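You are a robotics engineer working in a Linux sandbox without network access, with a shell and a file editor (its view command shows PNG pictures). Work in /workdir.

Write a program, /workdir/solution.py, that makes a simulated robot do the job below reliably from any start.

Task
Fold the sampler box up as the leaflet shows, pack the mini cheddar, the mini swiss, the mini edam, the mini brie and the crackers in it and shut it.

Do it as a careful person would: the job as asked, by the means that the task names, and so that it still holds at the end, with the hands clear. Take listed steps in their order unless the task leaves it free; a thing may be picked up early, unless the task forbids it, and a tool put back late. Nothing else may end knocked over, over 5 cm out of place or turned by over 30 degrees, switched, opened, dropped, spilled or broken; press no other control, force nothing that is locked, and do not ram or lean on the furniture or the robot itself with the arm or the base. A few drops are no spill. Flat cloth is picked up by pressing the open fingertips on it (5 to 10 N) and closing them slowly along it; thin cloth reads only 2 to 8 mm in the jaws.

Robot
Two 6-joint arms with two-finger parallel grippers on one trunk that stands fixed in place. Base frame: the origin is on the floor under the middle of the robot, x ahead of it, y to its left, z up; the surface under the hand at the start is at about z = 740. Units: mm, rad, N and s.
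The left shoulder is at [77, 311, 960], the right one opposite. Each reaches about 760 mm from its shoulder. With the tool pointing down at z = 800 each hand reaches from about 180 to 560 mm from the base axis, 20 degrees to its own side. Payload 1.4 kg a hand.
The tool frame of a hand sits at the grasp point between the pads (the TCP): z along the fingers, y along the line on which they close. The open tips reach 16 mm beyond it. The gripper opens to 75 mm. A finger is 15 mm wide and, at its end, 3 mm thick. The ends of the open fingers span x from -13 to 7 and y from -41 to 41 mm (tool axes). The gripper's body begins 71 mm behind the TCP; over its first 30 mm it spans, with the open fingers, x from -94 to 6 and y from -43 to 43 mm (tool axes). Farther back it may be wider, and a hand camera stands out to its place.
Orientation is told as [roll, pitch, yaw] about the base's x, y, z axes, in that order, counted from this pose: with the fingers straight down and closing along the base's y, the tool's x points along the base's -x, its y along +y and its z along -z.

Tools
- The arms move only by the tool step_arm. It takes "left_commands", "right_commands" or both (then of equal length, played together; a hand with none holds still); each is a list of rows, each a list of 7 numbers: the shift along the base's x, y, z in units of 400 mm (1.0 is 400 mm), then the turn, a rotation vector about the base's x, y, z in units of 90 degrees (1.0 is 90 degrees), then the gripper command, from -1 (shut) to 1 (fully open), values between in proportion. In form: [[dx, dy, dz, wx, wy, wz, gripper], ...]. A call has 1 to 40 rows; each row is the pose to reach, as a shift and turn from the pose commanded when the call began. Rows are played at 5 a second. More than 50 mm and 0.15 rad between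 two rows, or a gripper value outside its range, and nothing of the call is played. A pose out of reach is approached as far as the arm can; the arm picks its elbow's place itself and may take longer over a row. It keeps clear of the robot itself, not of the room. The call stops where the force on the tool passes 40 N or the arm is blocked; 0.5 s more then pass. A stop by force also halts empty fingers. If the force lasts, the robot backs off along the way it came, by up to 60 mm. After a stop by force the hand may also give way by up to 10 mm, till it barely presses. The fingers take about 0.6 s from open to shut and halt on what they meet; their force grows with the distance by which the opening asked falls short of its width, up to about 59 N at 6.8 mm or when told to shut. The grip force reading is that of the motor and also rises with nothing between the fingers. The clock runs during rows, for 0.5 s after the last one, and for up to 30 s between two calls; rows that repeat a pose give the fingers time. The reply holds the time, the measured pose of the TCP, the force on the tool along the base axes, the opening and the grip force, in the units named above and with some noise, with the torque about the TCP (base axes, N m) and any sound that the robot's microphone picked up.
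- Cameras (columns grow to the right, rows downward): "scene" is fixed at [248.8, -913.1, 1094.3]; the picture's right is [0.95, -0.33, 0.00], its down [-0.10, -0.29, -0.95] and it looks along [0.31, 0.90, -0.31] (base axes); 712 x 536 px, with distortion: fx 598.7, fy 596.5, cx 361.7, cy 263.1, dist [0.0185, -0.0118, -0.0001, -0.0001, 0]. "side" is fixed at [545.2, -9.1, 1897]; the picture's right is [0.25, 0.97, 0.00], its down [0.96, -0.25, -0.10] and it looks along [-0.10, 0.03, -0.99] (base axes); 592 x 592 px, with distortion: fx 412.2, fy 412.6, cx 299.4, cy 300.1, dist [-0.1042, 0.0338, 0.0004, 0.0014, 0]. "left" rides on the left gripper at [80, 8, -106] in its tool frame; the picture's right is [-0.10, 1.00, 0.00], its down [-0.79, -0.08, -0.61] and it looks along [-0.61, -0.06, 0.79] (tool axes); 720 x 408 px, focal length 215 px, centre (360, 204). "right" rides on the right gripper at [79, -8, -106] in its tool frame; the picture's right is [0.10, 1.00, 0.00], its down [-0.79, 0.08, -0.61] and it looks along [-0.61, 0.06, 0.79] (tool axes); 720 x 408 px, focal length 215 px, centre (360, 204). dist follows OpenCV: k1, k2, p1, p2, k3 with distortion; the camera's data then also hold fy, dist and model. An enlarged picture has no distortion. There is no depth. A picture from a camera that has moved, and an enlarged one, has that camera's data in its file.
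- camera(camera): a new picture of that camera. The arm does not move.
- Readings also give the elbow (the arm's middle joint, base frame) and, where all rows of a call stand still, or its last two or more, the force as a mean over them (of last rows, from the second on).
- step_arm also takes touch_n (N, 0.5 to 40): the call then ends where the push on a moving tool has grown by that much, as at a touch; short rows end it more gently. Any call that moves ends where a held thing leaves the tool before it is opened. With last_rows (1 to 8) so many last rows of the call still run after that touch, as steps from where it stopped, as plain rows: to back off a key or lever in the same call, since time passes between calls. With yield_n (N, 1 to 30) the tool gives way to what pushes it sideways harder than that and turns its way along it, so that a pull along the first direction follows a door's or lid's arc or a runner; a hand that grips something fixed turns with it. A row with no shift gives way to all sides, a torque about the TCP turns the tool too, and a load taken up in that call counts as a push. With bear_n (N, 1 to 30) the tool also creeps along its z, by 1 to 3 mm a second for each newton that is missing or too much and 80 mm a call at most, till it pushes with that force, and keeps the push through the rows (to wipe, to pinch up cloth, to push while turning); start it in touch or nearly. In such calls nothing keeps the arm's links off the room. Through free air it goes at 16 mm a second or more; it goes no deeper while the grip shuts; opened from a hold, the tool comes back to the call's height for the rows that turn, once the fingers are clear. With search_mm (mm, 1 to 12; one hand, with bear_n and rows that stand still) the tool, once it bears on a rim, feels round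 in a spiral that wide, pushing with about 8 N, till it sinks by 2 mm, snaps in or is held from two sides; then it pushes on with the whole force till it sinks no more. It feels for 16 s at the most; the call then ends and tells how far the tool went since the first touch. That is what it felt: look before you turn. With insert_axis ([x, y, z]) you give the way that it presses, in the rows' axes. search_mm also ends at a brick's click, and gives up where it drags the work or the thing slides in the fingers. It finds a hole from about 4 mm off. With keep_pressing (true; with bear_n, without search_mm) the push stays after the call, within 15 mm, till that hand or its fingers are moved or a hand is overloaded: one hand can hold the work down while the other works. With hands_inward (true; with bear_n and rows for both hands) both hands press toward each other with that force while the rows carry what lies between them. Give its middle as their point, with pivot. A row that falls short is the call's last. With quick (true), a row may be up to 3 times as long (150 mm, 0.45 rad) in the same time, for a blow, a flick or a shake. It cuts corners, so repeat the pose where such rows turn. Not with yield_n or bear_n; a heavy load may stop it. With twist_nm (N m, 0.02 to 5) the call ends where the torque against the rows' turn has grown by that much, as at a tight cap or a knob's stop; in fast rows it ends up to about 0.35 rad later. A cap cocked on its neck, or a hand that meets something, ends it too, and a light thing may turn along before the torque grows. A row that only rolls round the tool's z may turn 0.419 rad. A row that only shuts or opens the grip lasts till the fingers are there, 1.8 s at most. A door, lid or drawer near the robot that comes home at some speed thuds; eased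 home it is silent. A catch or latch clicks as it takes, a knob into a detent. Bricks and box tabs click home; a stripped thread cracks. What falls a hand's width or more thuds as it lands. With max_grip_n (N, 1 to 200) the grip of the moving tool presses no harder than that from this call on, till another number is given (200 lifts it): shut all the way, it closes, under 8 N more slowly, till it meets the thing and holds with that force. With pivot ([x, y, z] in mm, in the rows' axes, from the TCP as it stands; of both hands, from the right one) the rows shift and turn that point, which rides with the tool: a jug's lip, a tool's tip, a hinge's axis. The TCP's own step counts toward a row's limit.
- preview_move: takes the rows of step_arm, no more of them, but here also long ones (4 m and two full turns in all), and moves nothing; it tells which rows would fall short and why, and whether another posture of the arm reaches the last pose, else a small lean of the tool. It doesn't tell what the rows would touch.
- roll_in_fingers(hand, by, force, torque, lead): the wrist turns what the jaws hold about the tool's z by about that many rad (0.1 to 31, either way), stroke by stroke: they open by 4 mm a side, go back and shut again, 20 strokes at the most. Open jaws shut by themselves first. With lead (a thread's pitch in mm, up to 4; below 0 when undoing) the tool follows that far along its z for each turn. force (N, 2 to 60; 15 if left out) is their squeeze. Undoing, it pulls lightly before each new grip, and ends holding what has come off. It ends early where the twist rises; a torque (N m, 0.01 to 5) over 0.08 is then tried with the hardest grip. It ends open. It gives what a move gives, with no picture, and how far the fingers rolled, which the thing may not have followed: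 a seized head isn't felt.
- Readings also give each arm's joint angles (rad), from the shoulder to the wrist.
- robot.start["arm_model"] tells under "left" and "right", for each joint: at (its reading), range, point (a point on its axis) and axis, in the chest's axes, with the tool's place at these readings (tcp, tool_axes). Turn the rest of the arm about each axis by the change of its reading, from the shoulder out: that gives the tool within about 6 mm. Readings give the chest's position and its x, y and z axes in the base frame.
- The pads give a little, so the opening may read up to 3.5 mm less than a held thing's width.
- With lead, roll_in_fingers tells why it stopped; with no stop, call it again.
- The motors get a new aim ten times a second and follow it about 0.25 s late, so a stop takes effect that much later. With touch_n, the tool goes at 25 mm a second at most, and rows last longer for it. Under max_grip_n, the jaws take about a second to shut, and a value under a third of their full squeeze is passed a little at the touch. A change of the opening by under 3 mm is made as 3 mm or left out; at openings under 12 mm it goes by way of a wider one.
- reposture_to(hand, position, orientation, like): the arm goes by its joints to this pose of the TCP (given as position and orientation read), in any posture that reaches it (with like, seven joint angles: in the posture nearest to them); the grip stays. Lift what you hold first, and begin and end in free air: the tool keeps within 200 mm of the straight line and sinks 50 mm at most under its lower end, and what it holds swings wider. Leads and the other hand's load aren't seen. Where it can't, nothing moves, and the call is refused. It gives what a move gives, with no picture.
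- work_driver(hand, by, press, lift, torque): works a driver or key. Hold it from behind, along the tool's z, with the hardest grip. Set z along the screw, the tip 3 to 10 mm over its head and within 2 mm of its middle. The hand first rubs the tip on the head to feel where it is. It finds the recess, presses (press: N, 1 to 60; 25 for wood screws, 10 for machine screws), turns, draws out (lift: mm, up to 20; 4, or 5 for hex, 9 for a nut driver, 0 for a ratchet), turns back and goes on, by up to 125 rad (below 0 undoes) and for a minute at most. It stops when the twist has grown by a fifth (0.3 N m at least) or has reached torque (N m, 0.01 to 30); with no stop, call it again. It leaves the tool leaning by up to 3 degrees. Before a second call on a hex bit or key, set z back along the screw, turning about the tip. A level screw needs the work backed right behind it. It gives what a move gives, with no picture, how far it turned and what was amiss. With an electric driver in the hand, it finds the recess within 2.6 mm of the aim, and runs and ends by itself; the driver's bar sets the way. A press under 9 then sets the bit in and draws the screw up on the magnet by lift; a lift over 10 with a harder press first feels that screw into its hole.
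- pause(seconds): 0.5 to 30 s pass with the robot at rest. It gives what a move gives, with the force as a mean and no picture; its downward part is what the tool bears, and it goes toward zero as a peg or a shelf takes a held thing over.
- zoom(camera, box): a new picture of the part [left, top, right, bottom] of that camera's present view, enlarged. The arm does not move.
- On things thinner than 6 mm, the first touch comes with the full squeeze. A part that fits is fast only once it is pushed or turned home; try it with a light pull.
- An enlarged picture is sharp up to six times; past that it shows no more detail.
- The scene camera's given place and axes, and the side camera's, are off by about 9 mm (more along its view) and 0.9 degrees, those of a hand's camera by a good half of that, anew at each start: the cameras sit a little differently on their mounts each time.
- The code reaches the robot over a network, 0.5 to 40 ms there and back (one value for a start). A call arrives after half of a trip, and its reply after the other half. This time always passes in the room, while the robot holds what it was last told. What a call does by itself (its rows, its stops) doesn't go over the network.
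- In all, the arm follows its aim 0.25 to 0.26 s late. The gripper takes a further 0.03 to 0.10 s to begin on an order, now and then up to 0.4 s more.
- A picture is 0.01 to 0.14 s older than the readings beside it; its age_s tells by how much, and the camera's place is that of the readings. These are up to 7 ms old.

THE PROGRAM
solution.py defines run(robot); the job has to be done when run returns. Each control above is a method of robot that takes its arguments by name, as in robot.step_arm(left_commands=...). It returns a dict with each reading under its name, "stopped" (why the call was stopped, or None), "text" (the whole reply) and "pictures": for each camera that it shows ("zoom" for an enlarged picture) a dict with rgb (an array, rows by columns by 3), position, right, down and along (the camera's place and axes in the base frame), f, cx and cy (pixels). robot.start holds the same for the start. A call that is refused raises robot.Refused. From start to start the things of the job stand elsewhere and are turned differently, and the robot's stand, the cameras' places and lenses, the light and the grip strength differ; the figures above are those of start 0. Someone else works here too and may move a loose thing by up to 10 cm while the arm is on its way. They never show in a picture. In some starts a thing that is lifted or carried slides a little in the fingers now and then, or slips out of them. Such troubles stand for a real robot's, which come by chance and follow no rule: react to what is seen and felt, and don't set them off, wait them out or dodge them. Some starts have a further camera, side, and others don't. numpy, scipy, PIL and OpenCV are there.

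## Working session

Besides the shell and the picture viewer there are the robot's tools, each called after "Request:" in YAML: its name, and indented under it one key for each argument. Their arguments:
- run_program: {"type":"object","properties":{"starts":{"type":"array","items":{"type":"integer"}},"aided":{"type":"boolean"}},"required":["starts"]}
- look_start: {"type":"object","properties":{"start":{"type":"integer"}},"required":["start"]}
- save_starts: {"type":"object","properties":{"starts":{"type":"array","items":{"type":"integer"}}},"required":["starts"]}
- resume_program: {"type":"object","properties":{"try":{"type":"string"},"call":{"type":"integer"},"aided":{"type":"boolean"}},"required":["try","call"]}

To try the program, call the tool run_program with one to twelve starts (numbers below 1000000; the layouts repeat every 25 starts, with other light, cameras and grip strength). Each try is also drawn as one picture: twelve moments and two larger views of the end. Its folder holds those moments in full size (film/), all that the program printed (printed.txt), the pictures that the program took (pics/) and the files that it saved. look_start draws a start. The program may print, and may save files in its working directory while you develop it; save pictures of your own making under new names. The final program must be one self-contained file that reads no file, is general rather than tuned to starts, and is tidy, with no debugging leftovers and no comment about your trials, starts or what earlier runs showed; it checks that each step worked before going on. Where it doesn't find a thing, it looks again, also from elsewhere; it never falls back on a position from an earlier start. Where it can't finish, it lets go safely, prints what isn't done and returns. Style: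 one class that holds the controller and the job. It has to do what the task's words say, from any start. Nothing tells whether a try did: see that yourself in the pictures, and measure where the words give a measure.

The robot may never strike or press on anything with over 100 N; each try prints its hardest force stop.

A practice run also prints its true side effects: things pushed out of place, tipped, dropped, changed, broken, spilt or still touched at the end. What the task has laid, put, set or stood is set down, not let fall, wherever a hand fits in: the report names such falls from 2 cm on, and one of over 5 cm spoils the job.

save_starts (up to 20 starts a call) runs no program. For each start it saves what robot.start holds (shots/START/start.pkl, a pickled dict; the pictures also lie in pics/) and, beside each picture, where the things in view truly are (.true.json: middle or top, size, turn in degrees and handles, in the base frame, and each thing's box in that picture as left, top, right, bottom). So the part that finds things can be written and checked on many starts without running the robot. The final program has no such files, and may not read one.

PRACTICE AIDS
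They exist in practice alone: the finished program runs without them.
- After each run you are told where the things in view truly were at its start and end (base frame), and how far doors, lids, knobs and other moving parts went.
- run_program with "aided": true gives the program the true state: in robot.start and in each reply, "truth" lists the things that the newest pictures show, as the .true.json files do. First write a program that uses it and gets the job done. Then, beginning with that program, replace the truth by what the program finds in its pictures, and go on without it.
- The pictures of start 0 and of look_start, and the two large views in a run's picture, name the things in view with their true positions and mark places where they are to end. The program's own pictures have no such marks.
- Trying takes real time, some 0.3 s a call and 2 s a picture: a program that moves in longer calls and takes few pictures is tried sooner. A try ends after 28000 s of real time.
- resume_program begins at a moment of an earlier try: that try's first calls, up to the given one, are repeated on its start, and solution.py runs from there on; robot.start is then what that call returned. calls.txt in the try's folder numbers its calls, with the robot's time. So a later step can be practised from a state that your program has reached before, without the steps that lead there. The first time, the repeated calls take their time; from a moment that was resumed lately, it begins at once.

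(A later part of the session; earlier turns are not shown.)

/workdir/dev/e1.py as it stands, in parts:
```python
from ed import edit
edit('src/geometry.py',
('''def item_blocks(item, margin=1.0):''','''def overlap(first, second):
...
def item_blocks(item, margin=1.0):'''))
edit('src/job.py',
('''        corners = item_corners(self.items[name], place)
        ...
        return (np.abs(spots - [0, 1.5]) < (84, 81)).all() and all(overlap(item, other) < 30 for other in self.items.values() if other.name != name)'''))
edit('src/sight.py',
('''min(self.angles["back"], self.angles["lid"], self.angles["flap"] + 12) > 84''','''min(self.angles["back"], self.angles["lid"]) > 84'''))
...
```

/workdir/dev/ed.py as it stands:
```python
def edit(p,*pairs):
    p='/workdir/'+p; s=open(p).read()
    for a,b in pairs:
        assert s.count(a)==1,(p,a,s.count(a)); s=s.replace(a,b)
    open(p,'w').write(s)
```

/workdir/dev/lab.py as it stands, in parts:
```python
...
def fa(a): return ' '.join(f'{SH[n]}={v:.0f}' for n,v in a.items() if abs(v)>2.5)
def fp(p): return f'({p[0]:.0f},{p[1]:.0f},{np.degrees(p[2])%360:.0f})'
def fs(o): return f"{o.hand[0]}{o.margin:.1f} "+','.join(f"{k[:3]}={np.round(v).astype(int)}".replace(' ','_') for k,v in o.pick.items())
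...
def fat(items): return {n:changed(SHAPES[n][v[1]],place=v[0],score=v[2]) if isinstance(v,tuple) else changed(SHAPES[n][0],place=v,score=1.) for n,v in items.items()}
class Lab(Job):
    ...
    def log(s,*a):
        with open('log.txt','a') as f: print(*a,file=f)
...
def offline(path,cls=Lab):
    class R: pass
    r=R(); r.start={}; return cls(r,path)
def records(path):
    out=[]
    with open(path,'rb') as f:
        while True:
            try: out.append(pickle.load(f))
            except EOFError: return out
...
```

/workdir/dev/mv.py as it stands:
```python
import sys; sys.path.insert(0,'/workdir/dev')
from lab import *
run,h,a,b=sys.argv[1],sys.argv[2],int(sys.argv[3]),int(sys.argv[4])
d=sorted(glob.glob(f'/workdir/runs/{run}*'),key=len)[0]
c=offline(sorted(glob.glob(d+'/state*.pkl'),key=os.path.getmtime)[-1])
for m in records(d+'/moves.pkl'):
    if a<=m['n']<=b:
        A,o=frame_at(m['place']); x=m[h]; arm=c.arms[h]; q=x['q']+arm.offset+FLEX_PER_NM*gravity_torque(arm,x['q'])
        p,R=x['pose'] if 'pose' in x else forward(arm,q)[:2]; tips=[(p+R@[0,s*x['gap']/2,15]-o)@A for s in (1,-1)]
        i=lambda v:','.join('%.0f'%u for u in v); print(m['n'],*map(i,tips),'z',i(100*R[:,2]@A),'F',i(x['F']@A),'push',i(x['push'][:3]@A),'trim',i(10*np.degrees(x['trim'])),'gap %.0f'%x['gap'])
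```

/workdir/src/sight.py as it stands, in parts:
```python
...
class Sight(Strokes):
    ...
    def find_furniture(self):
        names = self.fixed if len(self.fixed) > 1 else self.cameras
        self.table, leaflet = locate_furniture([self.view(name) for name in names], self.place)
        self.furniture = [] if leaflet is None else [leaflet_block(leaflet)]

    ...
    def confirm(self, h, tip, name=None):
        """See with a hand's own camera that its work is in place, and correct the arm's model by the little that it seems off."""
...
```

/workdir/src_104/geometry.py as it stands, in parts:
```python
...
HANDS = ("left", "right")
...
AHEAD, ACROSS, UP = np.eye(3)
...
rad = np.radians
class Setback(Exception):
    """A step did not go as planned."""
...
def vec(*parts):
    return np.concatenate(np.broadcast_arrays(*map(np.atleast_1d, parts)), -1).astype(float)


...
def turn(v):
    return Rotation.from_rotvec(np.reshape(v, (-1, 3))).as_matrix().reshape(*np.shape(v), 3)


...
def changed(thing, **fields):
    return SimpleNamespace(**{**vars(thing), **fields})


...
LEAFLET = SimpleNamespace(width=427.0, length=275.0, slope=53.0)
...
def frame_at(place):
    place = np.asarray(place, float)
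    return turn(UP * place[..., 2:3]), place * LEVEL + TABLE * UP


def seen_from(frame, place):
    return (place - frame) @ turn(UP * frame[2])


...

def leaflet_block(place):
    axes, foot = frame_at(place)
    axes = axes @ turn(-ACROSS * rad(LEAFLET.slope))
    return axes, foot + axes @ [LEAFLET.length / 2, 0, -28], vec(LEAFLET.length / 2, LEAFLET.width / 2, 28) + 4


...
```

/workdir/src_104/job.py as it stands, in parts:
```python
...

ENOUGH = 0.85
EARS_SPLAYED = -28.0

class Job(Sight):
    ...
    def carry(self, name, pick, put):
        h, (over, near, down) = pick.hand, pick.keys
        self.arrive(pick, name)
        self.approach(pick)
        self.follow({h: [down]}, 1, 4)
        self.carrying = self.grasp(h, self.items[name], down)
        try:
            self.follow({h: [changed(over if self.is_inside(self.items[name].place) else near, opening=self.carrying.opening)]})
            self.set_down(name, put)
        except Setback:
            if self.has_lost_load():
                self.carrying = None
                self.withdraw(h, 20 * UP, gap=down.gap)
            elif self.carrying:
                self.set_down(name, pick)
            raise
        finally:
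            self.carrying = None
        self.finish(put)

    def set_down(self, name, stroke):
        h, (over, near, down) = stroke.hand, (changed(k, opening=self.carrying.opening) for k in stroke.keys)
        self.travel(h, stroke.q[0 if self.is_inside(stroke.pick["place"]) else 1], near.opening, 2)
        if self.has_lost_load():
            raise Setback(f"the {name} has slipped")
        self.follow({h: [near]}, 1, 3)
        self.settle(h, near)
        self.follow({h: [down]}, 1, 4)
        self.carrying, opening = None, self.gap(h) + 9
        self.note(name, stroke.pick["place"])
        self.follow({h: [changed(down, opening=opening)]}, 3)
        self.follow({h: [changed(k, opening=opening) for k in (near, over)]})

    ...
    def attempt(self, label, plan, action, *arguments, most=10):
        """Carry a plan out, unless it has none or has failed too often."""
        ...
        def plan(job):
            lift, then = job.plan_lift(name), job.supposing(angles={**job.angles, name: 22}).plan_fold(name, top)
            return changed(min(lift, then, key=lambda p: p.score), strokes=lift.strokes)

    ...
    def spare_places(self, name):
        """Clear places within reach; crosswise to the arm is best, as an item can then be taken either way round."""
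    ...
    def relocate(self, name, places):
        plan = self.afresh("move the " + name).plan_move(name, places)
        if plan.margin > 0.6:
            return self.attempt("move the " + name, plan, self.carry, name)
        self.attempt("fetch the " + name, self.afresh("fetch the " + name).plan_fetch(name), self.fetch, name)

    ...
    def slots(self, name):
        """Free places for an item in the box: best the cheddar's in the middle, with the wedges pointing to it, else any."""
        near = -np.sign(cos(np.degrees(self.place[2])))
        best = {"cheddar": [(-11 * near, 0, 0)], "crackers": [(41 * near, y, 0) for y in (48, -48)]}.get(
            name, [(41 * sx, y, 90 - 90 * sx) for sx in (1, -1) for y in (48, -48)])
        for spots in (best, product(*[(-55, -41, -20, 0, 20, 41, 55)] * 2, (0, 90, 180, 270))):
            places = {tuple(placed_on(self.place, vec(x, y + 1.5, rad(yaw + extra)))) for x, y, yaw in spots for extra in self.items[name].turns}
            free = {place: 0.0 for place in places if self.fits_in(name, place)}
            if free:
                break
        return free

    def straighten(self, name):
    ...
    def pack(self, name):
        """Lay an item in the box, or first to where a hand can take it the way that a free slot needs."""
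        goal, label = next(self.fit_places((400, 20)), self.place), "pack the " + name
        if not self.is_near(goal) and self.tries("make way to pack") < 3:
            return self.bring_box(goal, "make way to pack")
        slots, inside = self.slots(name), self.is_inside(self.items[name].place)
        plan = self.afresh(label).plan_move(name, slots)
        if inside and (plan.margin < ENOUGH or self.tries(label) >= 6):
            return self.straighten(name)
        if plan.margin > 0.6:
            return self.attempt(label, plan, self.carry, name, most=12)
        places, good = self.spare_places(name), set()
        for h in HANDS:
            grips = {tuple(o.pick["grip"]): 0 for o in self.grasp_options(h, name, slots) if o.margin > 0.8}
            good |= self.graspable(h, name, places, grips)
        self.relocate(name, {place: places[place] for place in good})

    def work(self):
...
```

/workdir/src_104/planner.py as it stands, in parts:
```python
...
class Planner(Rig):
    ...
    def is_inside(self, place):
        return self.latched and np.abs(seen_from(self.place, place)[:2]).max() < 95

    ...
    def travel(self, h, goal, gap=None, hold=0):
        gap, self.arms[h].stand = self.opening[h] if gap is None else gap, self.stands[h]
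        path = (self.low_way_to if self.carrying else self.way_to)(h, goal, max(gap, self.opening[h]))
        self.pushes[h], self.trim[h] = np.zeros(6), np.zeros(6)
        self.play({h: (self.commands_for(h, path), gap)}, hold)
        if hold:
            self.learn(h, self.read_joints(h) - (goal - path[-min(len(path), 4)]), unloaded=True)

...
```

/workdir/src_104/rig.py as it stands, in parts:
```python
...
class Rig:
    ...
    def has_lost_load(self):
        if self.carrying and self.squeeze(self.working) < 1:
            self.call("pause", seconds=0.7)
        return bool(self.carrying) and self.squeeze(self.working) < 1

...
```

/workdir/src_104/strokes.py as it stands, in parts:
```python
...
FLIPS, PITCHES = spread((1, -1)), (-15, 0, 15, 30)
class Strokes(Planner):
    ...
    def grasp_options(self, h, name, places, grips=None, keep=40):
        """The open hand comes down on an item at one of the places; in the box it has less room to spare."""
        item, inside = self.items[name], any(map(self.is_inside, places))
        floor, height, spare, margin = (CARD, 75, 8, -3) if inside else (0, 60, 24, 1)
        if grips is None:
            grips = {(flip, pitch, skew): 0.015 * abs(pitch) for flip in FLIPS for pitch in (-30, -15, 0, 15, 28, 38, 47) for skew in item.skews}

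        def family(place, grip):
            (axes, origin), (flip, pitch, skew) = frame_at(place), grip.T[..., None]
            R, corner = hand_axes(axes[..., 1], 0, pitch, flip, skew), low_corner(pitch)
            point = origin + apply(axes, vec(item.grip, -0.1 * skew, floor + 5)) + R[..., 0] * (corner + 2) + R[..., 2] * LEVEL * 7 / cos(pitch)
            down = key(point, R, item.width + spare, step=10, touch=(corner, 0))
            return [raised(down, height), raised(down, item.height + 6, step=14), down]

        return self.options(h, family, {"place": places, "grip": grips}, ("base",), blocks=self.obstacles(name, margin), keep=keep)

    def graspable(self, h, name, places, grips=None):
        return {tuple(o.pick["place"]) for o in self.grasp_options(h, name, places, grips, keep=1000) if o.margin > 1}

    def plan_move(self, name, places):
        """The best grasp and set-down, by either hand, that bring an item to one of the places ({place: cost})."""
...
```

View /workdir/dev/m.png

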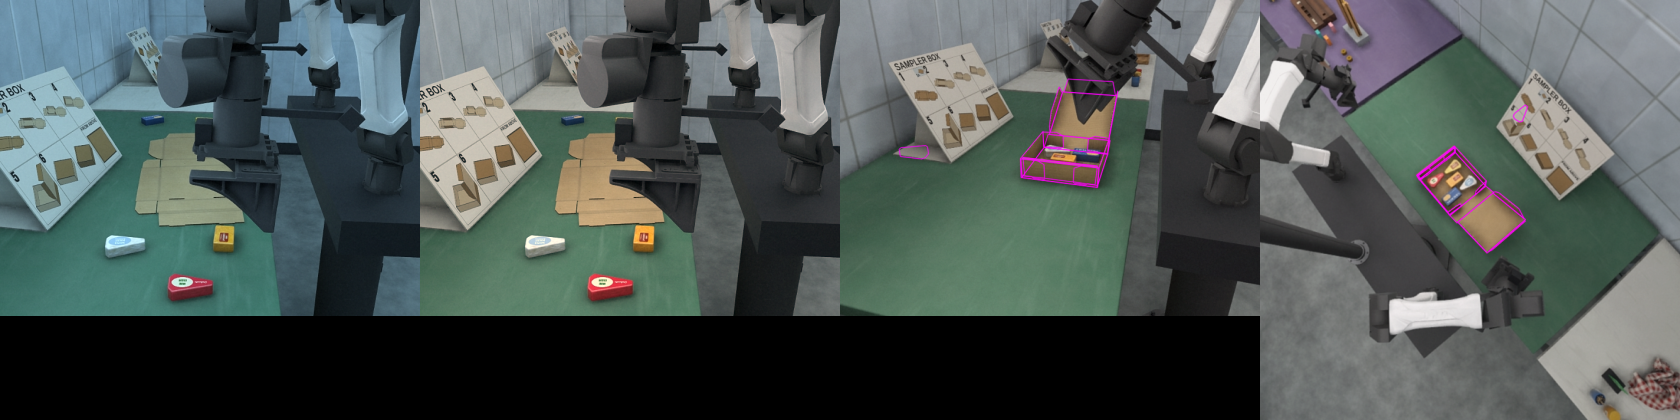

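```bash
cd /workdir/dev; python - <<'E'
from ed import edit
edit('src/geometry.py',('''def leaflet_block(place):
    axes, foot = frame_at(place)
    axes = axes @ turn(-ACROSS * rad(LEAFLET.slope))
    return axes, foot + axes @ [LEAFLET.length / 2, 0, -28], vec(LEAFLET.length / 2, LEAFLET.width / 2, 28) + 4
''','''def leaflet_blocks(place):
    """The slanting leaflet, and its stand."""
    level, foot = frame_at(place)
    axes = level @ turn(-ACROSS * rad(LEAFLET.slope))
    return [(axes, foot + axes @ [LEAFLET.length / 2, 0, -28], vec(LEAFLET.length / 2, LEAFLET.width / 2, 28) + 4),
            (level, foot + level @ [120, 0, 10], vec(105, LEAFLET.width / 2, 10))]
'''))
edit('src/sight.py',('else [leaflet_block(leaflet)]','else leaflet_blocks(leaflet)'))
E
grep -n "@24[3-9]\|@2[5-9]" -A2 ../runs/104_start252/log.txt | cut -c1-200 | head -60
cat > t_h.py <<'E'
from lab import *
for n,name in ((2458,'swiss'),(2699,'brie'),(2764,'brie')):
    s=offline(f'/workdir/runs/104_start252/state{n}.pkl'); r=next(r for r in records('/workdir/runs/104_start252/obs.pkl') if r['kind']=='goods' and r['shots'][0]['n']>=n)
    s.items=fat(r['items']); s.place=r['place']; s.angles=r['angles']; print(n,{k:fp(i.place) for k,i in s.items.items()},fp(s.place),fa(s.angles))
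    slots=s.slots(name); print([fp(p) for p in slots]); p=s.plan_move(name,slots); print(p.margin,[fs(o) for o in p.strokes])
    for h in HANDS:
        print(h,'slots',[fs(o) for o in s.grasp_options(h,name,slots)[:5]])
        print(h,'here',[fs(o) for o in s.grasp_options(h,name,{tuple(s.items[name].place):0})[:5]])
E
python t_h.py
```

```text
9:@254 t=223 make way to lift the side- 4.1 l1.2 alo=40,fli=-1,pit=0
10-   ->
11:@291 t=261 lift the side- 1.4 r3.1 alo=80,fli=-1,pit=15
12-   -> (377,26,170) off [-9.5 -4.  -0.3] s+=84 [316 STOP row 5 (right): blocked ] nip:32 nip:24 nip:23 nip:21
13-@350 t=331 lift the side- 1.5 l2.6 alo=-80,fli=1,pit=15
--
89:@2439 t=2036 fetch the swiss 3.5 r3.6 goa=[_588_-211___-1],han=[_25_180]
90-   ->
91:@2458 t=2055 fetch the swiss 3.9 r2.5 goa=[_556_-173___-1],han=[_12_180]
92-   ->
93:@2485 t=2076 fetch the swiss 2.0 r3.1 goa=[_540_-216___-1],han=[_12_135]
94-   ->
95:@2512 t=2098 fetch the swiss 2.8 r1.7 goa=[_525_-396___-1],han=[__0_180]
96-   ->
97:@2531 t=2119 fetch the swiss 4.5 r4.7 goa=[_480_-387___-1],han=[12_90]
98-   ->
99:@2554 t=2137 pack the swiss 2.6 r4.6 pla=[_476_-386___-1],gri=[_1_28_14] | r0.7 pla=[441__67___6],gri=[_1_28_14]
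100-   -> 42.0/53.9/0.1 42.0/46.2/6.8
101:@2603 t=2177 fetch the brie 3.5 l3.7 goa=[529_406__-3],han=[35__0]
102-   SETBACK 2614 brie has moved pack/relocate/fetch/arrive/confirm/confirm
103-   ->
--
105:@2620 t=2192 fetch the brie 3.9 l4.8 goa=[509_460__-3],han=[25__0]
106-   -> [fix l [4 0 0]]
107:@2647 t=2218 fetch the brie 4.5 l5.6 goa=[459_442__-3],han=[12_90]
108-   ->
109:@2674 t=2236 fetch the brie 4.4 l3.7 goa=[412_410__-3],han=[_12_135]
110-   ->
111:@2699 t=2254 fetch the brie 4.2 l3.4 goa=[377_375__-3],han=[12_45]
112-   ->
113:@2718 t=2270 fetch the brie 4.3 l2.9 goa=[330_363__-3],han=[__0_180]
114-   ->
115:@2741 t=2287 fetch the brie 3.7 l2.3 goa=[327_314__-3],han=[_12_180]
116-   ->
117:@2764 t=2305 fetch the brie 3.7 l2.5 goa=[318_268__-3],han=[0_0]
118-   ->
119:@2787 t=2325 move the brie 4.4 l2.5 pla=[321_267__-3],gri=[_-1_-15__14] | l3.8 pla=[355_248__-2],gri=[_-1_-15__14]
120-   -> 44.0/55.8/0.0 44.0/48.0/5.4
121:@2826 t=2355 fetch the brie 4.0 l2.8 goa=[337_293__-2],han=[12__0]
122-   -> [settle 3]
123:@2853 t=2376 fetch the brie 3.7 l2.5 goa=[324_338__-2],han=[__0_135]
124-   ->
125:@2876 t=2392 fetch the brie 3.6 l2.3 goa=[321_289__-2],han=[_0_45]
126-END Stuck('fetch the brie')
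127-end t=2392 calls=2884 cpu=291 mb=317
2458 {'crackers': '(359,-35,4)', 'edam': '(357,66,182)', 'swiss': '(588,-212,319)', 'brie': '(705,446,216)', 'cheddar': '(351,463,182)'} (400,20,180) front=90 inner=100 back=30 flap=56 s+=90 fe+=90 be+=86 w+=91 s-=89 fe-=90 be-=86 w-=93 top=80
['(441,67,0)', '(441,-29,0)']
-inf []
left slots ['l0.7 pla=[441__67___6],gri=[_1_28_14]', 'l0.7 pla=[441_-29___6],gri=[__1__28_-14]', 'l0.2 pla=[441_-29___6],gri=[_1_28_14]']
left here []
right slots ['r0.7 pla=[441__67___6],gri=[_1_28_14]', 'r0.7 pla=[441_-29___6],gri=[__1__28_-14]', 'r0.2 pla=[441_-29___6],gri=[_1_28_14]']
right here ['r2.1 pla=[_588_-212___-1],gri=[__1__38_-14]', 'r1.1 pla=[_588_-212___-1],gri=[_-1_-15_-14]', 'r1.4 pla=[_588_-212___-1],gri=[_-1_-30_-14]', 'r1.2 pla=[_588_-212___-1],gri=[__1__47_-14]']
2699 {'crackers': '(359,-34,4)', 'edam': '(358,67,182)', 'swiss': '(441,67,0)', 'brie': '(410,412,214)', 'cheddar': '(352,462,178)'} (400,20,180) front=90 inner=100 back=30 flap=56 s+=90 fe+=90 be+=86 w+=91 s-=89 fe-=90 be-=87 w-=92 top=80
['(441,-29,0)']
-inf []
left slots ['l0.7 pla=[441_-29___6],gri=[__1__28_-14]']
left here ['l1.1 pla=[410_412__-3],gri=[-1_38_14]', 'l1.3 pla=[410_412__-3],gri=[-1_47_14]', 'l0.7 pla=[410_412__-3],gri=[-1_28_14]', 'l0.3 pla=[410_412__-3],gri=[-1_15_14]']
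right slots ['r0.7 pla=[441_-29___6],gri=[__1__28_-14]']
right here []
2764 {'crackers': '(359,-34,2)', 'edam': '(358,67,182)', 'swiss': '(441,67,0)', 'brie': '(327,317,212)', 'cheddar': '(351,463,182)'} (400,21,180) front=90 inner=100 back=31 flap=56 s+=90 fe+=90 be+=86 w+=91 s-=89 fe-=90 be-=86 w-=93 top=80
['(441,-29,0)']
-inf []
left slots ['l0.7 pla=[441_-29___6],gri=[__1__28_-14]', 'l0.1 pla=[441_-29___6],gri=[_1_28_14]']
left here ['l2.7 pla=[327_317__-3],gri=[_-1_-15__14]', 'l2.3 pla=[327_317__-3],gri=[_-1_-15_-14]', 'l1.6 pla=[327_317__-3],gri=[-1__0_14]', 'l2.4 pla=[327_317__-3],gri=[_-1_-30__14]', 'l2.4 pla=[327_317__-3],gri=[_-1_-30_-14]']
right slots ['r0.7 pla=[441_-29___6],gri=[__1__28_-14]', 'r0.1 pla=[441_-29___6],gri=[_1_28_14]']
right here ['r0.4 pla=[327_317__-3],gri=[-1_47_14]']
```

```bash
cd /workdir/dev; cat > t_h.py <<'E'
from lab import *
for run,n in (('252',2699),('251',1900),('250',2381),('254',2290)):
    s=offline(f'/workdir/runs/104_start{run}/state{n}.pkl'); s.items={'brie':s.items['brie']}; s.packed={}; print(run,np.degrees(s.arms['left'].offset),np.degrees(s.arms['right'].offset))
    for x in (370,385,400,415):
        s.place=np.array([x,20,np.pi]); out=[]
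        for slot in s.slots('brie'):
            out.append(fp(slot)+' '+' '.join(h[0]+'/'.join(f"{o.margin:.1f}@{o.pick['grip'][1]:.0f}" for o in sorted(s.grasp_options(h,'brie',{slot:0},{(f,p,k):0 for f in (1,-1) for p in (-30,-15,0,8,15,22,28,33,38,47) for k in (14,-14)}),key=lambda o:-o.margin)[:3]) for h in HANDS))
        print('  ',*sorted(out)[1:],sep=' | ')
E
python t_h.py; sed -n '/^def hand_axes/,/^def key/p;/^def low_corner/,/^$/p' ../src/geometry.py | head -60;  sed -n '/^def hand_balls/,/^$/p;/^HAND_/,/^$/p;/^TIP/,/^$/p' ../src/geometry.py
```

```text
252 [ 0.3 -0.  -0.6 -0.4  1.5  1.7] [ 0.9 -0.2 -1.1 -3.   1.5 -4.1]
   | (329,66,180) l1.7@-15/0.7@0/0.3@-30 r1.7@-15/1.1@0/0.6@8 | (411,-30,0) l1.2@33/0.7@28/0.1@28 r1.2@33/0.7@28/0.1@28 | (411,66,0) l1.2@33/0.7@28 r1.2@33/0.7@28
   | (344,66,180) l1.7@-15/1.1@0/0.7@8 r1.5@-15/1.1@0/0.8@8 | (426,-30,0) l1.2@33/0.7@28/0.1@28 r1.2@33/0.7@28/0.1@28 | (426,66,0) l1.2@33/0.7@28 r1.2@33/0.7@28
   | (359,66,180) l1.7@-15/1.1@0/0.8@8 r1.1@0/0.8@-15/0.8@8 | (441,-30,0) l1.2@33/0.7@28/0.1@28 r1.2@33/0.7@28/0.1@28 | (441,66,0) l1.2@33/0.7@28 r1.2@33/0.7@28
   | (374,66,180) l1.7@-15/1.1@0/0.8@8 r1.1@0/0.8@8/0.5@15 | (456,-30,0) l1.2@33/0.7@28/0.1@28 r1.2@33/0.7@28/0.1@28 | (456,66,0) l1.2@33/0.7@28 r1.2@33/0.7@28
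251 [-0.7 -0.3 -0.5  7.2  0.6  0. ] [ 0.2  0.2 -0.2  0.3 -0.8 -2.7]
   | (329,66,180) l1.7@-15/1.0@0/0.3@8 r1.7@-15/1.1@0/0.8@8 | (411,-30,0) l1.4@33/1.1@28/0.2@22 r1.4@33/1.1@28/0.2@22 | (411,66,0) l1.4@33/1.1@28/0.2@22 r1.4@33/1.1@28/0.2@22
   | (344,66,180) l1.7@-15/1.1@0/0.8@8 r1.4@-15/1.1@0/0.8@8 | (426,-30,0) l1.4@33/1.1@28/0.2@22 r1.4@33/1.1@28/0.2@22 | (426,66,0) l1.4@33/1.1@28/0.2@22 r1.4@33/1.1@28/0.2@22
   | (359,66,180) l1.7@-15/1.1@0/0.8@8 r1.1@0/0.8@8/0.7@-15 | (441,-30,0) l1.4@33/1.1@28/0.2@22 r1.4@33/1.1@28/0.2@22 | (441,66,0) l1.4@33/1.1@28/0.2@22 r1.4@33/1.1@28/0.2@22
   | (374,66,180) l1.7@-15/1.1@0/0.8@8 r1.1@0/0.8@8/0.5@15 | (456,-30,0) l1.4@33/1.1@28/0.2@22 r1.4@33/1.1@28/0.2@22 | (456,66,0) l1.4@33/1.1@28/0.2@22 r1.4@33/1.1@28/0.2@22
250 [-0.3  0.2 -0.3 -2.2  0.1 -2.1] [ 0.3 -0.  -0.6 -5.5 -1.4 -0.5]
   | (329,66,180) l1.7@-15/0.5@0/0.2@-30 r1.6@-15/1.1@0/0.4@8 | (411,-30,0) l1.4@33/0.7@28 r1.4@33/0.7@28 | (411,66,0) l1.4@33/0.7@28 r1.4@33/0.7@28
   | (344,66,180) l1.7@-15/1.1@0/0.5@8 r1.1@0/1.1@-15/0.8@8 | (426,-30,0) l1.4@33/0.7@28 r1.4@33/0.7@28 | (426,66,0) l1.4@33/0.7@28 r1.4@33/0.7@28
   | (359,66,180) l1.7@-15/1.1@0/0.8@8 r1.1@0/0.8@8/0.5@15 | (441,-30,0) l1.4@33/0.7@28 r1.4@33/0.7@28 | (441,66,0) l1.4@33/0.7@28 r1.4@33/0.7@28
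   | (374,66,180) l1.7@-15/1.1@0/0.8@8 r1.1@0/0.8@8/0.5@15 | (456,-30,0) l1.4@33/0.7@28 r1.4@33/0.7@28 | (456,66,0) l1.4@33/0.7@28 r1.4@33/0.7@28
254 [ 0.3  0.6 -0.6 -2.  -1.  -1.9] [-0.1  0.   0.6  0.   0.3 -4. ]
   | (329,66,180) l1.7@-15/1.1@0/0.4@8 r1.7@-15/1.0@0/0.3@8 | (411,-30,0) l1.3@33/0.9@28/0.0@22 r1.3@33/0.9@28/0.0@22 | (411,66,0) l1.3@33/0.9@28/0.0@22 r1.3@33/0.9@28/0.0@22
   | (344,66,180) l1.7@-15/1.1@0/0.8@8 r1.7@-15/1.1@0/0.8@8 | (426,-30,0) l1.3@33/0.9@28/0.0@22 r1.3@33/0.9@28/0.0@22 | (426,66,0) l1.3@33/0.9@28/0.0@22 r1.3@33/0.9@28/0.0@22
   | (359,66,180) l1.7@-15/1.1@0/0.8@8 r1.2@-15/1.1@0/0.8@8 | (441,-30,0) l1.3@33/0.9@28/0.0@22 r1.3@33/0.9@28/0.0@22 | (441,66,0) l1.3@33/0.9@28/0.0@22 r1.3@33/0.9@28/0.0@22
   | (374,66,180) l1.7@-15/1.1@0/0.8@8 r1.1@0/0.8@8/0.5@15 | (456,-30,0) l1.3@33/0.9@28/0.0@22 r1.3@33/0.9@28/0.0@22 | (456,66,0) l1.3@33/0.9@28/0.0@22 r1.3@33/0.9@28/0.0@22
def hand_axes(closing, lean=0.0, pitch=0.0, flip=1, skew=0.0):
    """Tool axes with the finger flip on the side closing, the hand leaning to that side and pitched to its camera."""
    closing = apply(turn(UP * rad(skew)), unit(closing * LEVEL))
    along = np.cross(UP, closing)
    upright = np.stack(np.broadcast_arrays(flip * along, flip * closing, -UP), -1)
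    return turn(along * rad(lean)) @ upright @ turn(-ACROSS * rad(pitch))


def low_corner(pitch):
def low_corner(pitch):
    """The tool x of the fingertips' lowest spot."""
    """The tool x of the fingertips' lowest spot."""
    return np.interp(pitch, [-4, 4], [-5, 5.5])
    return np.interp(pitch, [-4, 4], [-5, 5.5])



def spread(values, weight=0.0, best=0.0):
    """Choices with their costs."""
    return {v: weight * abs(v - best) for v in values}


def merit(margin):
    return 4 * np.minimum(margin, 1) + 0.5 * np.clip(margin - 1, 0, 1.5)


def plan_of(strokes=(), margin=-np.inf, cost=0.0):
    """Strokes that go together; a margin of 1 is enough."""
    return SimpleNamespace(strokes=strokes, margin=margin, score=merit(margin) - cost)


def best_plan(plans):
    return max(plans, key=lambda plan: plan.score, default=plan_of())


def best_alone(strokes):
    return best_plan(plan_of([s], s.margin, s.cost) for s in strokes)


def step(label, home, plan, action):
    """A step of the job: home is where the box best lies for it, and plan gives the strokes for action."""
    return SimpleNamespace(label=label, home=home, plan=plan, action=action)
TIP = 15.0

HAND_BALLS = np.array(finger_balls(1) + finger_balls(-1) + [(x, y, -78, 22, 0) for x in (-75, -45, -15) for y in (-22, 22)]
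                      + [(-45, 0, z, 32, 0) for z in (-110, -145, -180)]
                      + [(15, 0, -122, 12, 0), (45, 0, -122, 12, 0), (87, 0, -117, 22, 0)])
IS_TIP = HAND_BALLS[:, 2] > 0
GUARD_BALLS = np.array([(-45, 0, -166, 35), (-45, 0, -125, 35), (80, 0, -110, 18)]
                       + [(x, y, -80, 30) for x in (-70, -18) for y in (-20, 20)]
                       + [(-5, y, z, 22) for y in (-20, 20) for z in (0, -40)], float)
CHEST = (np.eye(3), vec(-13, 0, 847.5), vec(197, 430, 57.5))

def hand_balls(p, R, gap):
    """Centres (..., n, 3) and radii of balls that fill the hand."""
    local = HAND_BALLS[:, :3] + (gap * HAND_BALLS[:, 4] / 2)[..., None] * ACROSS
    return p[..., None, :] + local @ np.swapaxes(R, -1, -2), HAND_BALLS[:, 3]
```

```bash
cd /workdir/dev; python mv.py 104_start250 right 2140 2180; python mv.py 104_start256 left 2315 2335; grep -h "has moved\|was missed\| off [0-9][0-9]" ../runs/10[14]_*/log.txt ../runs/09[5-9]*/log.txt | grep -v "fetch the swiss\|WRONG" | cut -c1-150 | head -50
```

```text
2141 -29,507,51 36,484,44 z 11,54,-84 F 2,0,0 push 0,0,0 trim 0,0,0,0,0,0 gap 70
2144 -16,500,31 51,485,31 z 10,46,-88 F -1,0,0 push 0,0,0 trim -3,-4,-0,-1,-1,-3 gap 70
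2146 -17,496,32 51,483,32 z 9,46,-88 F -3,1,-1 push 0,0,0 trim -3,-6,5,-7,-1,-4 gap 70
2148 -19,495,33 49,481,32 z 8,45,-89 F -1,1,-1 push 0,0,0 trim -3,-9,5,-6,-1,-4 gap 70
2150 -17,498,33 52,484,33 z 9,47,-88 F -1,-0,1 push 0,0,0 trim -3,-8,5,-3,2,-3 gap 70
2152 -19,496,34 49,482,33 z 8,46,-89 F -0,0,1 push 0,0,0 trim -3,-6,5,-2,-0,-2 gap 70
2154 -14,495,4 54,482,4 z 9,46,-88 F 1,-1,5 push 0,0,0 trim -3,-4,5,-0,0,-4 gap 69
2156 -10,494,6 40,484,6 z 9,46,-88 F 3,0,3 push 0,0,0 trim -3,1,0,-4,0,-2 gap 51
2158 -6,495,6 40,485,6 z 9,46,-88 F -0,-1,5 push 0,0,0 trim -3,1,0,-4,0,-2 gap 46
2160 -8,495,34 38,486,33 z 9,46,-88 F -0,1,-1 push 0,0,0 trim -3,1,0,-4,0,-2 gap 46
2162 -24,-113,81 -43,-70,82 z -43,-18,-88 F -0,1,-2 push 0,0,0 trim 0,0,0,0,0,0 gap 47
2164 -70,-76,45 -81,-31,44 z -49,-14,-86 F -1,1,2 push 0,0,0 trim -0,-4,-8,0,2,-0 gap 46
2166 -65,-73,42 -76,-28,42 z -47,-13,-87 F -2,-0,2 push 0,0,0 trim -0,1,3,2,2,-0 gap 46
2168 -57,-64,27 -68,-19,28 z -44,-10,-89 F 0,0,1 push 0,0,0 trim -0,3,8,6,2,-1 gap 46
2170 -58,-65,28 -69,-20,28 z -45,-11,-89 F -4,-3,-1 push 0,0,0 trim -0,-1,5,5,2,-1 gap 46
2172 -57,-63,31 -68,-18,32 z -45,-10,-89 F -1,-0,-1 push 0,0,0 trim -0,-8,10,-1,2,-1 gap 46
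2174 -62,-71,10 -74,-26,10 z -47,-12,-88 F -0,0,2 push 0,0,0 trim -0,-6,2,-1,2,-1 gap 46
2176 -62,-72,6 -75,-18,6 z -46,-12,-88 F -0,-0,1 push 0,0,0 trim -0,-1,-0,-2,2,-1 gap 55
2178 -62,-73,88 -75,-19,88 z -46,-11,-88 F 1,0,-1 push 0,0,0 trim -0,-1,-0,-2,2,-1 gap 55
2180 160,380,269 144,432,261 z -52,-28,-81 F -2,-0,-0 push 0,0,0 trim 0,0,0,0,0,0 gap 55
2323 7,-454,48 69,-439,49 z 2,-4,-100 F -0,-1,1 push 0,0,0 trim 0,0,0,0,0,0 gap 64
2326 9,-453,31 69,-432,31 z -0,-0,-100 F 0,-1,2 push 0,0,0 trim 2,1,-5,2,2,3 gap 64
2328 10,-456,34 71,-434,34 z -0,0,-100 F -2,-0,-1 push 0,0,0 trim 1,-1,-1,0,1,1 gap 64
2330 12,-454,31 72,-433,32 z 0,0,-100 F -2,-1,-0 push 0,0,0 trim -1,-2,1,0,1,-1 gap 64
2332 12,-456,33 73,-434,33 z 0,-1,-100 F -2,-1,-1 push 0,0,0 trim -1,-3,0,0,2,-0 gap 64
2334 10,-453,3 71,-433,3 z -1,0,-100 F -0,1,1 push 0,0,0 trim -1,-4,0,0,1,-1 gap 64
     goods: edam off 67
     goods: brie off 61
   SETBACK 1801 crackers was missed pack/carry/grasp [settle 5] 41.1/42.8/0.0 [1793 heard: crack] 40.7/40.8/0.1 40.3/40.8/0.1 39.9/39.8/0.0 39.5/39.8/
   SETBACK 1844 crackers was missed pack/carry/grasp [settle 8] 41.1/40.8/0.0 40.7/41.8/0.0 40.3/40.8/0.2 39.9/39.8/0.0 39.5/40.8/0.0 66.0/66.0/0.0
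   SETBACK 1887 crackers was missed pack/carry/grasp 41.1/40.8/0.0 40.7/40.8/0.2 40.3/40.8/0.0 39.9/40.8/0.1 39.5/40.8/0.1 66.0/65.8/0.1
   SETBACK 1930 crackers was missed pack/carry/grasp [settle 4] 41.1/41.6/0.1 40.7/40.8/0.1 40.3/40.8/0.1 39.9/39.6/0.1 39.5/40.8/0.0 66.0/65.6/0.0
   SETBACK 1973 crackers was missed pack/carry/grasp [settle 8] 41.1/41.6/0.0 40.7/41.6/0.0 40.3/40.8/0.0 39.9/40.8/0.1 39.5/38.2/0.0 66.0/66.2/0.0
   SETBACK 2014 crackers was missed pack/carry/grasp 41.1/42.4/0.1 40.7/41.4/0.5 40.3/40.4/0.0 39.9/41.4/0.1 39.5/40.4/0.4 66.0/66.2/0.1
   SETBACK 2057 crackers was missed pack/carry/grasp [settle 9] 41.1/41.4/0.0 40.7/40.4/0.1 40.3/40.4/0.1 39.9/39.4/0.0 39.5/40.4/0.0 66.0/66.4/0.0
   SETBACK 2096 crackers was missed pack/carry/grasp 41.1/41.4/0.1 40.7/40.4/0.0 40.3/40.4/0.1 39.9/39.4/0.1 39.5/39.4/0.1 66.0/66.4/0.0
   SETBACK 2139 crackers was missed pack/carry/grasp [settle 10] 41.1/42.4/0.0 40.7/41.4/0.0 40.3/40.4/0.0 39.9/39.4/0.1 39.5/39.4/0.1 66.0/66.4/0.0
   SETBACK 2178 crackers was missed pack/carry/grasp 41.1/41.4/0.2 40.7/41.4/0.1 40.3/40.4/0.0 39.9/40.4/0.1 39.5/40.4/0.0 66.0/66.4/0.1
   SETBACK 2221 crackers was missed pack/carry/grasp [settle 6] 41.1/41.4/0.0 40.7/40.4/0.0 40.3/41.4/0.1 39.9/41.4/0.1 39.5/38.4/0.0 66.0/66.4/0.1
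   SETBACK 2264 crackers was missed pack/carry/grasp [settle 7] 41.1/41.4/0.1 40.7/41.4/0.1 40.3/40.4/0.1 39.9/40.4/0.1 39.5/39.6/0.0 66.0/66.4/0.1
     goods: edam off 10
     goods: 18 views edam lost swiss lost brie off 173
   SETBACK 198 swiss has moved bring_box/set_aside/relocate/carry/arrive/confirm/confirm
     goods: swiss off 55
   SETBACK 241 cheddar has moved bring_box/set_aside/relocate/carry/arrive/confirm/confirm
     goods: cheddar off 84
   SETBACK 2195 swiss has moved pack/bring_box/set_aside/relocate/fetch/arrive/confirm/confirm
     goods: swiss off 12 mini swiss tilt 55
     goods: swiss off 17
   SETBACK 2426 brie was missed pack/carry/grasp 44.0/63.8/1.6 44.0/63.8/1.0 72.0/71.5/0.0 43.7/65.7/1.3 43.7/65.7/1.8 72.0/71.7/0.0 43.4/63.0/1.5 43.
   SETBACK 2614 brie has moved pack/relocate/fetch/arrive/confirm/confirm
     goods: brie off 94
     goods: edam off 112
     goods: 7 views edam off 11
     goods: 7 views crackers off 10
   SETBACK 2904 brie has moved pack/carry/arrive/confirm/confirm
     goods: 6 views brie off 88
   SETBACK 2358 cheddar was missed pack/carry/grasp 36.0/42.9/0.0 36.0/33.9/0.0 64.0/64.0/0.0 35.7/49.1/0.1 35.7/33.9/0.0 64.0/64.0/0.1 35.4/48.0/0.1 
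     goods: cheddar off 80
   SETBACK 1981 cheddar has moved pack/carry/arrive/confirm/confirm
     goods: cheddar off 74
     goods: brie off 16
   SETBACK 537 swiss has moved bring_box/set_aside/relocate/carry/arrive/confirm/confirm
     goods: swiss off 69
   SETBACK 1863 crackers has moved pack/carry/arrive/confirm/confirm
   SETBACK 1882 crackers has moved pack/carry/arrive/confirm/confirm
   SETBACK 1899 crackers has moved pack/carry/arrive/confirm/confirm
   SETBACK 1916 crackers has moved pack/carry/arrive/confirm/confirm
   SETBACK 1933 crackers has moved pack/relocate/carry/arrive/confirm/confirm
   SETBACK 1950 crackers has moved pack/relocate/carry/arrive/confirm/confirm
   SETBACK 1967 crackers has moved pack/carry/arrive/confirm/confirm
   SETBACK 1986 crackers has moved pack/carry/arrive/confirm/confirm
   SETBACK 2003 crackers has moved pack/carry/arrive/confirm/confirm
   SETBACK 2020 crackers has moved pack/carry/arrive/confirm/confirm
   SETBACK 2039 crackers has moved pack/carry/arrive/confirm/confirm
   SETBACK 2058 crackers has moved pack/carry/arrive/confirm/confirm
```

```bash
cd /workdir/dev; cat mv.py; cat > t_h.py <<'E'
from lab import *
for d in sorted(glob.glob('/workdir/runs/104_*')):
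    M=records(d+'/moves.pkl'); L=[(int(m[1]),m[2]) for m in re.finditer(r'@(\d+) t=\d+ (.*)',open(d+'/log.txt').read())]; out=[]
    for (a,t),(b,_) in zip(L,L[1:]):
        if not t.startswith('pack'): continue
        h='left' if t.split()[4][0]=='l' else 'right'; S=[m for m in M if a<m['n']<=b]
        ins=[m for m in S if np.abs(seen_from(m['place'],np.r_[m[h]['pose'][0][:2],0])[:2]).max()<150 and m[h]['pose'][0][2]<TABLE+130]
        if len(ins)>3: out.append(f"{t.split()[2][:3]} {h[0]} {(ins[0][h]['pose'][0]-ins[-1][h]['pose'][0]).round().astype(int)} {ins[0]['n']}")
    print(d[-3:],' | '.join(out))
E
python t_h.py
```

```text
import sys; sys.path.insert(0,'/workdir/dev')
from lab import *
run,h,a,b=sys.argv[1],sys.argv[2],int(sys.argv[3]),int(sys.argv[4])
d=sorted(glob.glob(f'/workdir/runs/{run}*'),key=len)[0]
c=offline(sorted(glob.glob(d+'/state*.pkl'),key=os.path.getmtime)[-1])
for m in records(d+'/moves.pkl'):
    if a<=m['n']<=b:
        A,o=frame_at(m['place']); x=m[h]; arm=c.arms[h]; q=x['q']+arm.offset+FLEX_PER_NM*gravity_torque(arm,x['q'])
        p,R=x['pose'] if 'pose' in x else forward(arm,q)[:2]; tips=[(p+R@[0,s*x['gap']/2,15]-o)@A for s in (1,-1)]
        i=lambda v:','.join('%.0f'%u for u in v); print(m['n'],*map(i,tips),'z',i(100*R[:,2]@A),'F',i(x['F']@A),'push',i(x['push'][:3]@A),'trim',i(10*np.degrees(x['trim'])),'gap %.0f'%x['gap'])
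250 cra r [-32  12  -7] 2035 | eda l [213  97 -60] 2093 | swi r [-35  44  -6] 2162 | swi l [ -9 -33  -2] 2363 | bri l [-35 -36 -15] 2467 | che l [-17 -45  -3] 2508
251 cra r [-29  25 -11] 1833 | eda l [-41  -6 -16] 1882 | swi r [-26  43  -7] 1972 | bri l [-17 -19 -13] 2066 | che l [-22 -37  -4] 2113
252 cra r [-28  30  -2] 2380 | eda l [-45 -14  -7] 2427 | swi r [-35  33  -9] 2585
254 cra r [-38  37  -4] 2000 | eda l [-29 -15 -12] 2090 | swi r [-40  52  -2] 2178 | bri l [-28 -44   0] 2274 | che l [-27 -48  -4] 2321
255 cra r [-32  23  -6] 2721 | eda l [-25 -33  -6] 2771 | swi r [-44  30  -6] 2819 | bri l [-20 -40  -7] 2994 | che l [-23 -37  -3] 3048
256 cra r [-26  17  -8] 2080 | eda l [-27 -10 -10] 2156 | swi r [-20  37  -1] 2199 | bri l [-21 -36  -6] 2299 | che l [-37 -44  -6] 2399
257 cra r [-24  42   0] 1895 | eda l [-23 -22  -2] 1942 | swi r [-37  45  -7] 1989 | bri l [-13 -34  -8] 2087 | che l [-16 -32  -2] 2229
258 cra r [-24  35  10] 1780 | eda l [-21 -25  -4] 1827 | swi r [-29  42  -8] 1870 | bri l [-36 -45   8] 1950 | che l [-15 -38   0] 2018
259 cra r [-42  10 -11] 2051 | eda l [-20 -18  -1] 2096 | swi r [ 2 44 -3] 2137 | bri l [-21 -25 -11] 2213 | che l [-29 -27  -8] 2262
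260 cra r [-31  23  -7] 2076 | eda l [-25 -25   1] 2121 | swi r [-42  55  -3] 2209 | bri l [-30 -39  -5] 2258 | che l [-25 -49  -2] 2340
```

```bash
cd /workdir/dev; cat > t_h.py <<'E'
from lab import *
for m in records('/workdir/runs/104_start250/moves.pkl'):
    if 2158<=m['n']<=2180: x=m['right']; print(m['n'],'%.1f'%m['t'],np.degrees(x['cmd']),np.degrees(x['cmd']-x['q']))
E
python t_h.py; grep -n "^216[0-4]\|^ *216[0-4]" ../runs/104_start250/calls.txt | cut -c1-300; grep -n "HURRY\|^BAND\|^GAIN\|^PLAY" ../src/geometry.py
```

```text
2158 1731.5 [-20.6  38.5 110.6  32.7 119.1  82.5] [ 0.3  1.4 -0.4 -1.3 -0.2  0.5]
2160 1732.4 [-20.6  38.5 111.9  32.7 119.2  82.5] [ 0.3  5.   2.2 -5.7 -0.2  0.5]
2162 1741.0 [-20.6  32.  109.4  39.3 119.3  82.1] [-64.3 -22.4  48.1  -6.9  15.1  54.5]
2164 1742.6 [ 44.1  52.5  59.6  47.  103.5  26.9] [ 0.2 -4.5 -3.9  9.2 -0.9 -0.7]
2166 1743.7 [ 44.1  58.7  64.7  37.2 104.2  26.9] [ 0.3  1.4  0.5 -0.5  0.1 -0.6]
2168 1744.7 [ 43.9  59.2  65.8  39.2 103.4  26.7] [ 0.1  1.1  0.4  0.8 -0.8 -0.7]
2170 1745.7 [ 43.8  59.4  66.5  39.7 103.8  26.6] [ 0.1  1.7  0.3  2.2 -0.3 -0.9]
2172 1746.6 [ 43.8  55.3  67.9  36.4 104.   26.9] [ 0.1 -1.8  2.  -1.9 -0.4 -0.6]
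2174 1748.2 [ 43.7  54.9  65.1  39.  105.5  27. ] [-0.1 -4.6 -1.3  5.1  1.  -0.5]
2176 1749.5 [ 43.7  61.3  67.2  32.8 104.9  27.3] [ 0.1  0.9  0.8 -0.8  0.6 -0.3]
2178 1751.3 [ 43.1  61.8  66.8  33.  103.4  27.4] [ -0.3   7.2   7.4 -13.   -0.7   0.1]
2180 1757.0 [ 43.2  52.2  59.3  46.9 104.1  27.1] [ 78.9  68.7 -52.1 -27.4  42.6  73.4]
2160:2160 1732.4 s step_arm
2161:2161 1732.5 s preview_move
2162:2162 1741.0 s step_arm
2163:2163 1741.1 s preview_move
2164:2164 1742.6 s step_arm
264:GAIN = np.array([80.0, 80.0, 80.0, 10.0, 10.0, 10.0])
265:BAND = rad([0.38, 0.52, 0.95, 0.78, 0.72, 0.80])
266:BAND_PER_NM = rad([0.0, 0.10, 0.0, 0.4, 0.6, 0.0])
268:PLAY = rad([0.18, 0.07, 0.03, 0.08, 0.12, 0.11])
269:HURRY = np.array([0, 0, 0, 0.6, 0.6, 0.6])
```

```bash
cd /workdir/dev; python - <<'E'
from ed import edit
edit('src/strokes.py',('''            grips = {(flip, pitch, skew): 0.015 * abs(pitch) for flip in FLIPS for pitch in (-30, -15, 0, 15, 28, 38, 47) for skew in item.skews}''',
'''            grips = {grip: 0.015 * abs(grip[1]) for grip in product(FLIPS, (-30, -15, 0, 12, 23, 33, 41, 48), item.skews)}'''))
edit('src/job.py',('''            if free:
                break
        return free
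''','''            if any(self.grips_for(h, name, free) for h in HANDS):
                break
        return free

    def grips_for(self, h, name, places):
        return {tuple(o.pick["grip"]): 0 for o in self.grasp_options(h, name, places) if o.margin > SCANT}
'''),('''        places, good = self.spare_places(name), set()
        for h in HANDS:
            grips = {tuple(o.pick["grip"]): 0 for o in self.grasp_options(h, name, slots) if o.margin > 0.8}
            good |= self.graspable(h, name, places, grips)
        self.relocate(name, {place: places[place] for place in good})
''','''        places = self.spare_places(name)
        self.relocate(name, {place: places[place] for h in HANDS for place in self.graspable(h, name, places, self.grips_for(h, name, slots))})
'''),('''        if plan.margin > 0.6:
            return self.attempt("move''','''        if plan.margin > SCANT:
            return self.attempt("move'''),('''        if plan.margin > 0.6:
            return self.attempt(label''','''        if plan.margin > SCANT:
            return self.attempt(label'''),('ENOUGH = 0.85\n','ENOUGH, SCANT = 0.85, 0.6\n'),
('''        h, (over, near, down) = stroke.hand, (changed(k, opening=self.carrying.opening) for k in stroke.keys)
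        self.travel(h, stroke.q[0 if self.is_inside(stroke.pick["place"]) else 1], near.opening, 2)
        if self.has_lost_load():
            raise Setback(f"the {name} has slipped")
''','''        h, (over, near, down) = stroke.hand, (changed(k, opening=self.carrying.opening) for k in stroke.keys)
        inside = self.is_inside(stroke.pick["place"])
        self.travel(h, stroke.q[0 if inside else 1], near.opening, 2)
        if self.has_lost_load():
            raise Setback(f"the {name} has slipped")
        if inside and check:
            self.confirm(h, down.tip)
'''),('def set_down(self, name, stroke):','def set_down(self, name, stroke, check=True):'),('self.set_down(name, pick)','self.set_down(name, pick, check=False)'))
E
sed -n '/^def fit_to_box/,/^def track_box/p' ../src/vision.py; grep -n "SETBACK\|lift the" ../runs/104_start252/log.txt | head -20 | cut -c1-120; ls ../runs/104_start25[1469]/sb*
```

```text
def fit_to_box(view, state, pivot, chance):
    """The shift, and the turn about a pivot, that the box seems to have in a close view, and the share of its rims that then match."""
    frames = frames_of(state[None])
    points, directions = rims_of(frames, PANELS)
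    shown = next(in_sight([view], frames, points)) & in_view(view.picture, view.pose, points) & (norm(points - pivot) < 330)
    points, directions = points[shown] - pivot, directions[shown]
    if len(points) < 40:
        return np.zeros(3), np.zeros(3), 1.0
    weights, scales = 1 / (0.5 + norm(points) / 200), np.r_[3, 3, 3, rad([0.8] * 3)]
    mean, cloud = np.zeros(6), np.eye(6)
    for blur in [3.0] * 5 + [0.8] * 9:
        trials = chance.multivariate_normal(mean, cloud, 120)
        axes = turn(trials[:, 3:] * scales[3:]).transpose(0, 2, 1)
        match = rim_match(view, view.edges[blur], points @ axes + (pivot + trials[:, :3] * scales[:3])[:, None], directions @ axes)
        best = np.argsort(0.7 * (trials ** 2).sum(1) - match @ weights)[:24]
        cloud = 0.3 * cloud + 0.7 * (trials[best] - mean).T @ (trials[best] - mean) / len(best)
        mean = trials[best].mean(0)
    return *np.split(mean * scales, 2), match[best].mean()


def track_box(views, state):
3:@64 t=67 lift the side+ 2.2 l1.0 alo=-80,fli=1,pit=0
9:@254 t=223 make way to lift the side- 4.1 l1.2 alo=40,fli=-1,pit=0
11:@291 t=261 lift the side- 1.4 r3.1 alo=80,fli=-1,pit=15
13:@350 t=331 lift the side- 1.5 l2.6 alo=-80,fli=1,pit=15
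15:@411 t=398 make way to lift the side- 3.9 r1.1 alo=40,fli=1,pit=-15
17:@444 t=433 lift the side- 1.4 l2.5 alo=-40,fli=-1,pit=-15
19:@503 t=500 lift the side- 1.5 l1.5 alo=-80,fli=-1,pit=0
35:@1002 t=899 make way to lift the inner wall 4.8 l3.0 alo=40,fli=-1,pit=0
37:@1041 t=928 make way to lift the inner wall 4.6 r3.9 alo=40,fli=1,pit=15
39:@1078 t=958 lift the inner wall 2.8 l1.3 alo=0,fli=1,pit=30
41:@1137 t=1010 make way to lift the inner wall 4.4 l2.6 alo=0,fli=1,pit=-15
43:@1164 t=1033 lift the inner wall 1.4 l1.6 alo=0,fli=1,pit=30
57:@1505 t=1278 lift the wing- 1.5 r1.7 alo=312,fli=1,pit=0
59:@1564 t=1335 lift the wing+ 1.4 r1.3 alo=220,fli=1,pit=0
61:@1599 t=1367 lift the wing- 1.3 r2.0 alo=289,fli=1,pit=-15
63:@1658 t=1423 lift the wing- 1.7 r1.7 alo=312,fli=-1,pit=15
65:@1717 t=1481 lift the wing- 1.8 r2.2 alo=220,fli=-1,pit=30
67:@1778 t=1538 lift the wing- 1.7 r1.6 alo=266,fli=1,pit=0
73:@1993 t=1703 lift the flap 3.7 r3.8 alo=32,fli=-1,pit=0
102:   SETBACK 2614 brie has moved pack/relocate/fetch/arrive/confirm/confirm
../runs/104_start251/sb1095.jpg
../runs/104_start251/sb1933.jpg
../runs/104_start254/sb1248.jpg
../runs/104_start254/sb2047.jpg
../runs/104_start256/sb1357.jpg
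../runs/104_start256/sb2358.jpg
../runs/104_start256/sb702.jpg
../runs/104_start256/sb866.jpg
../runs/104_start259/sb1290.jpg
```

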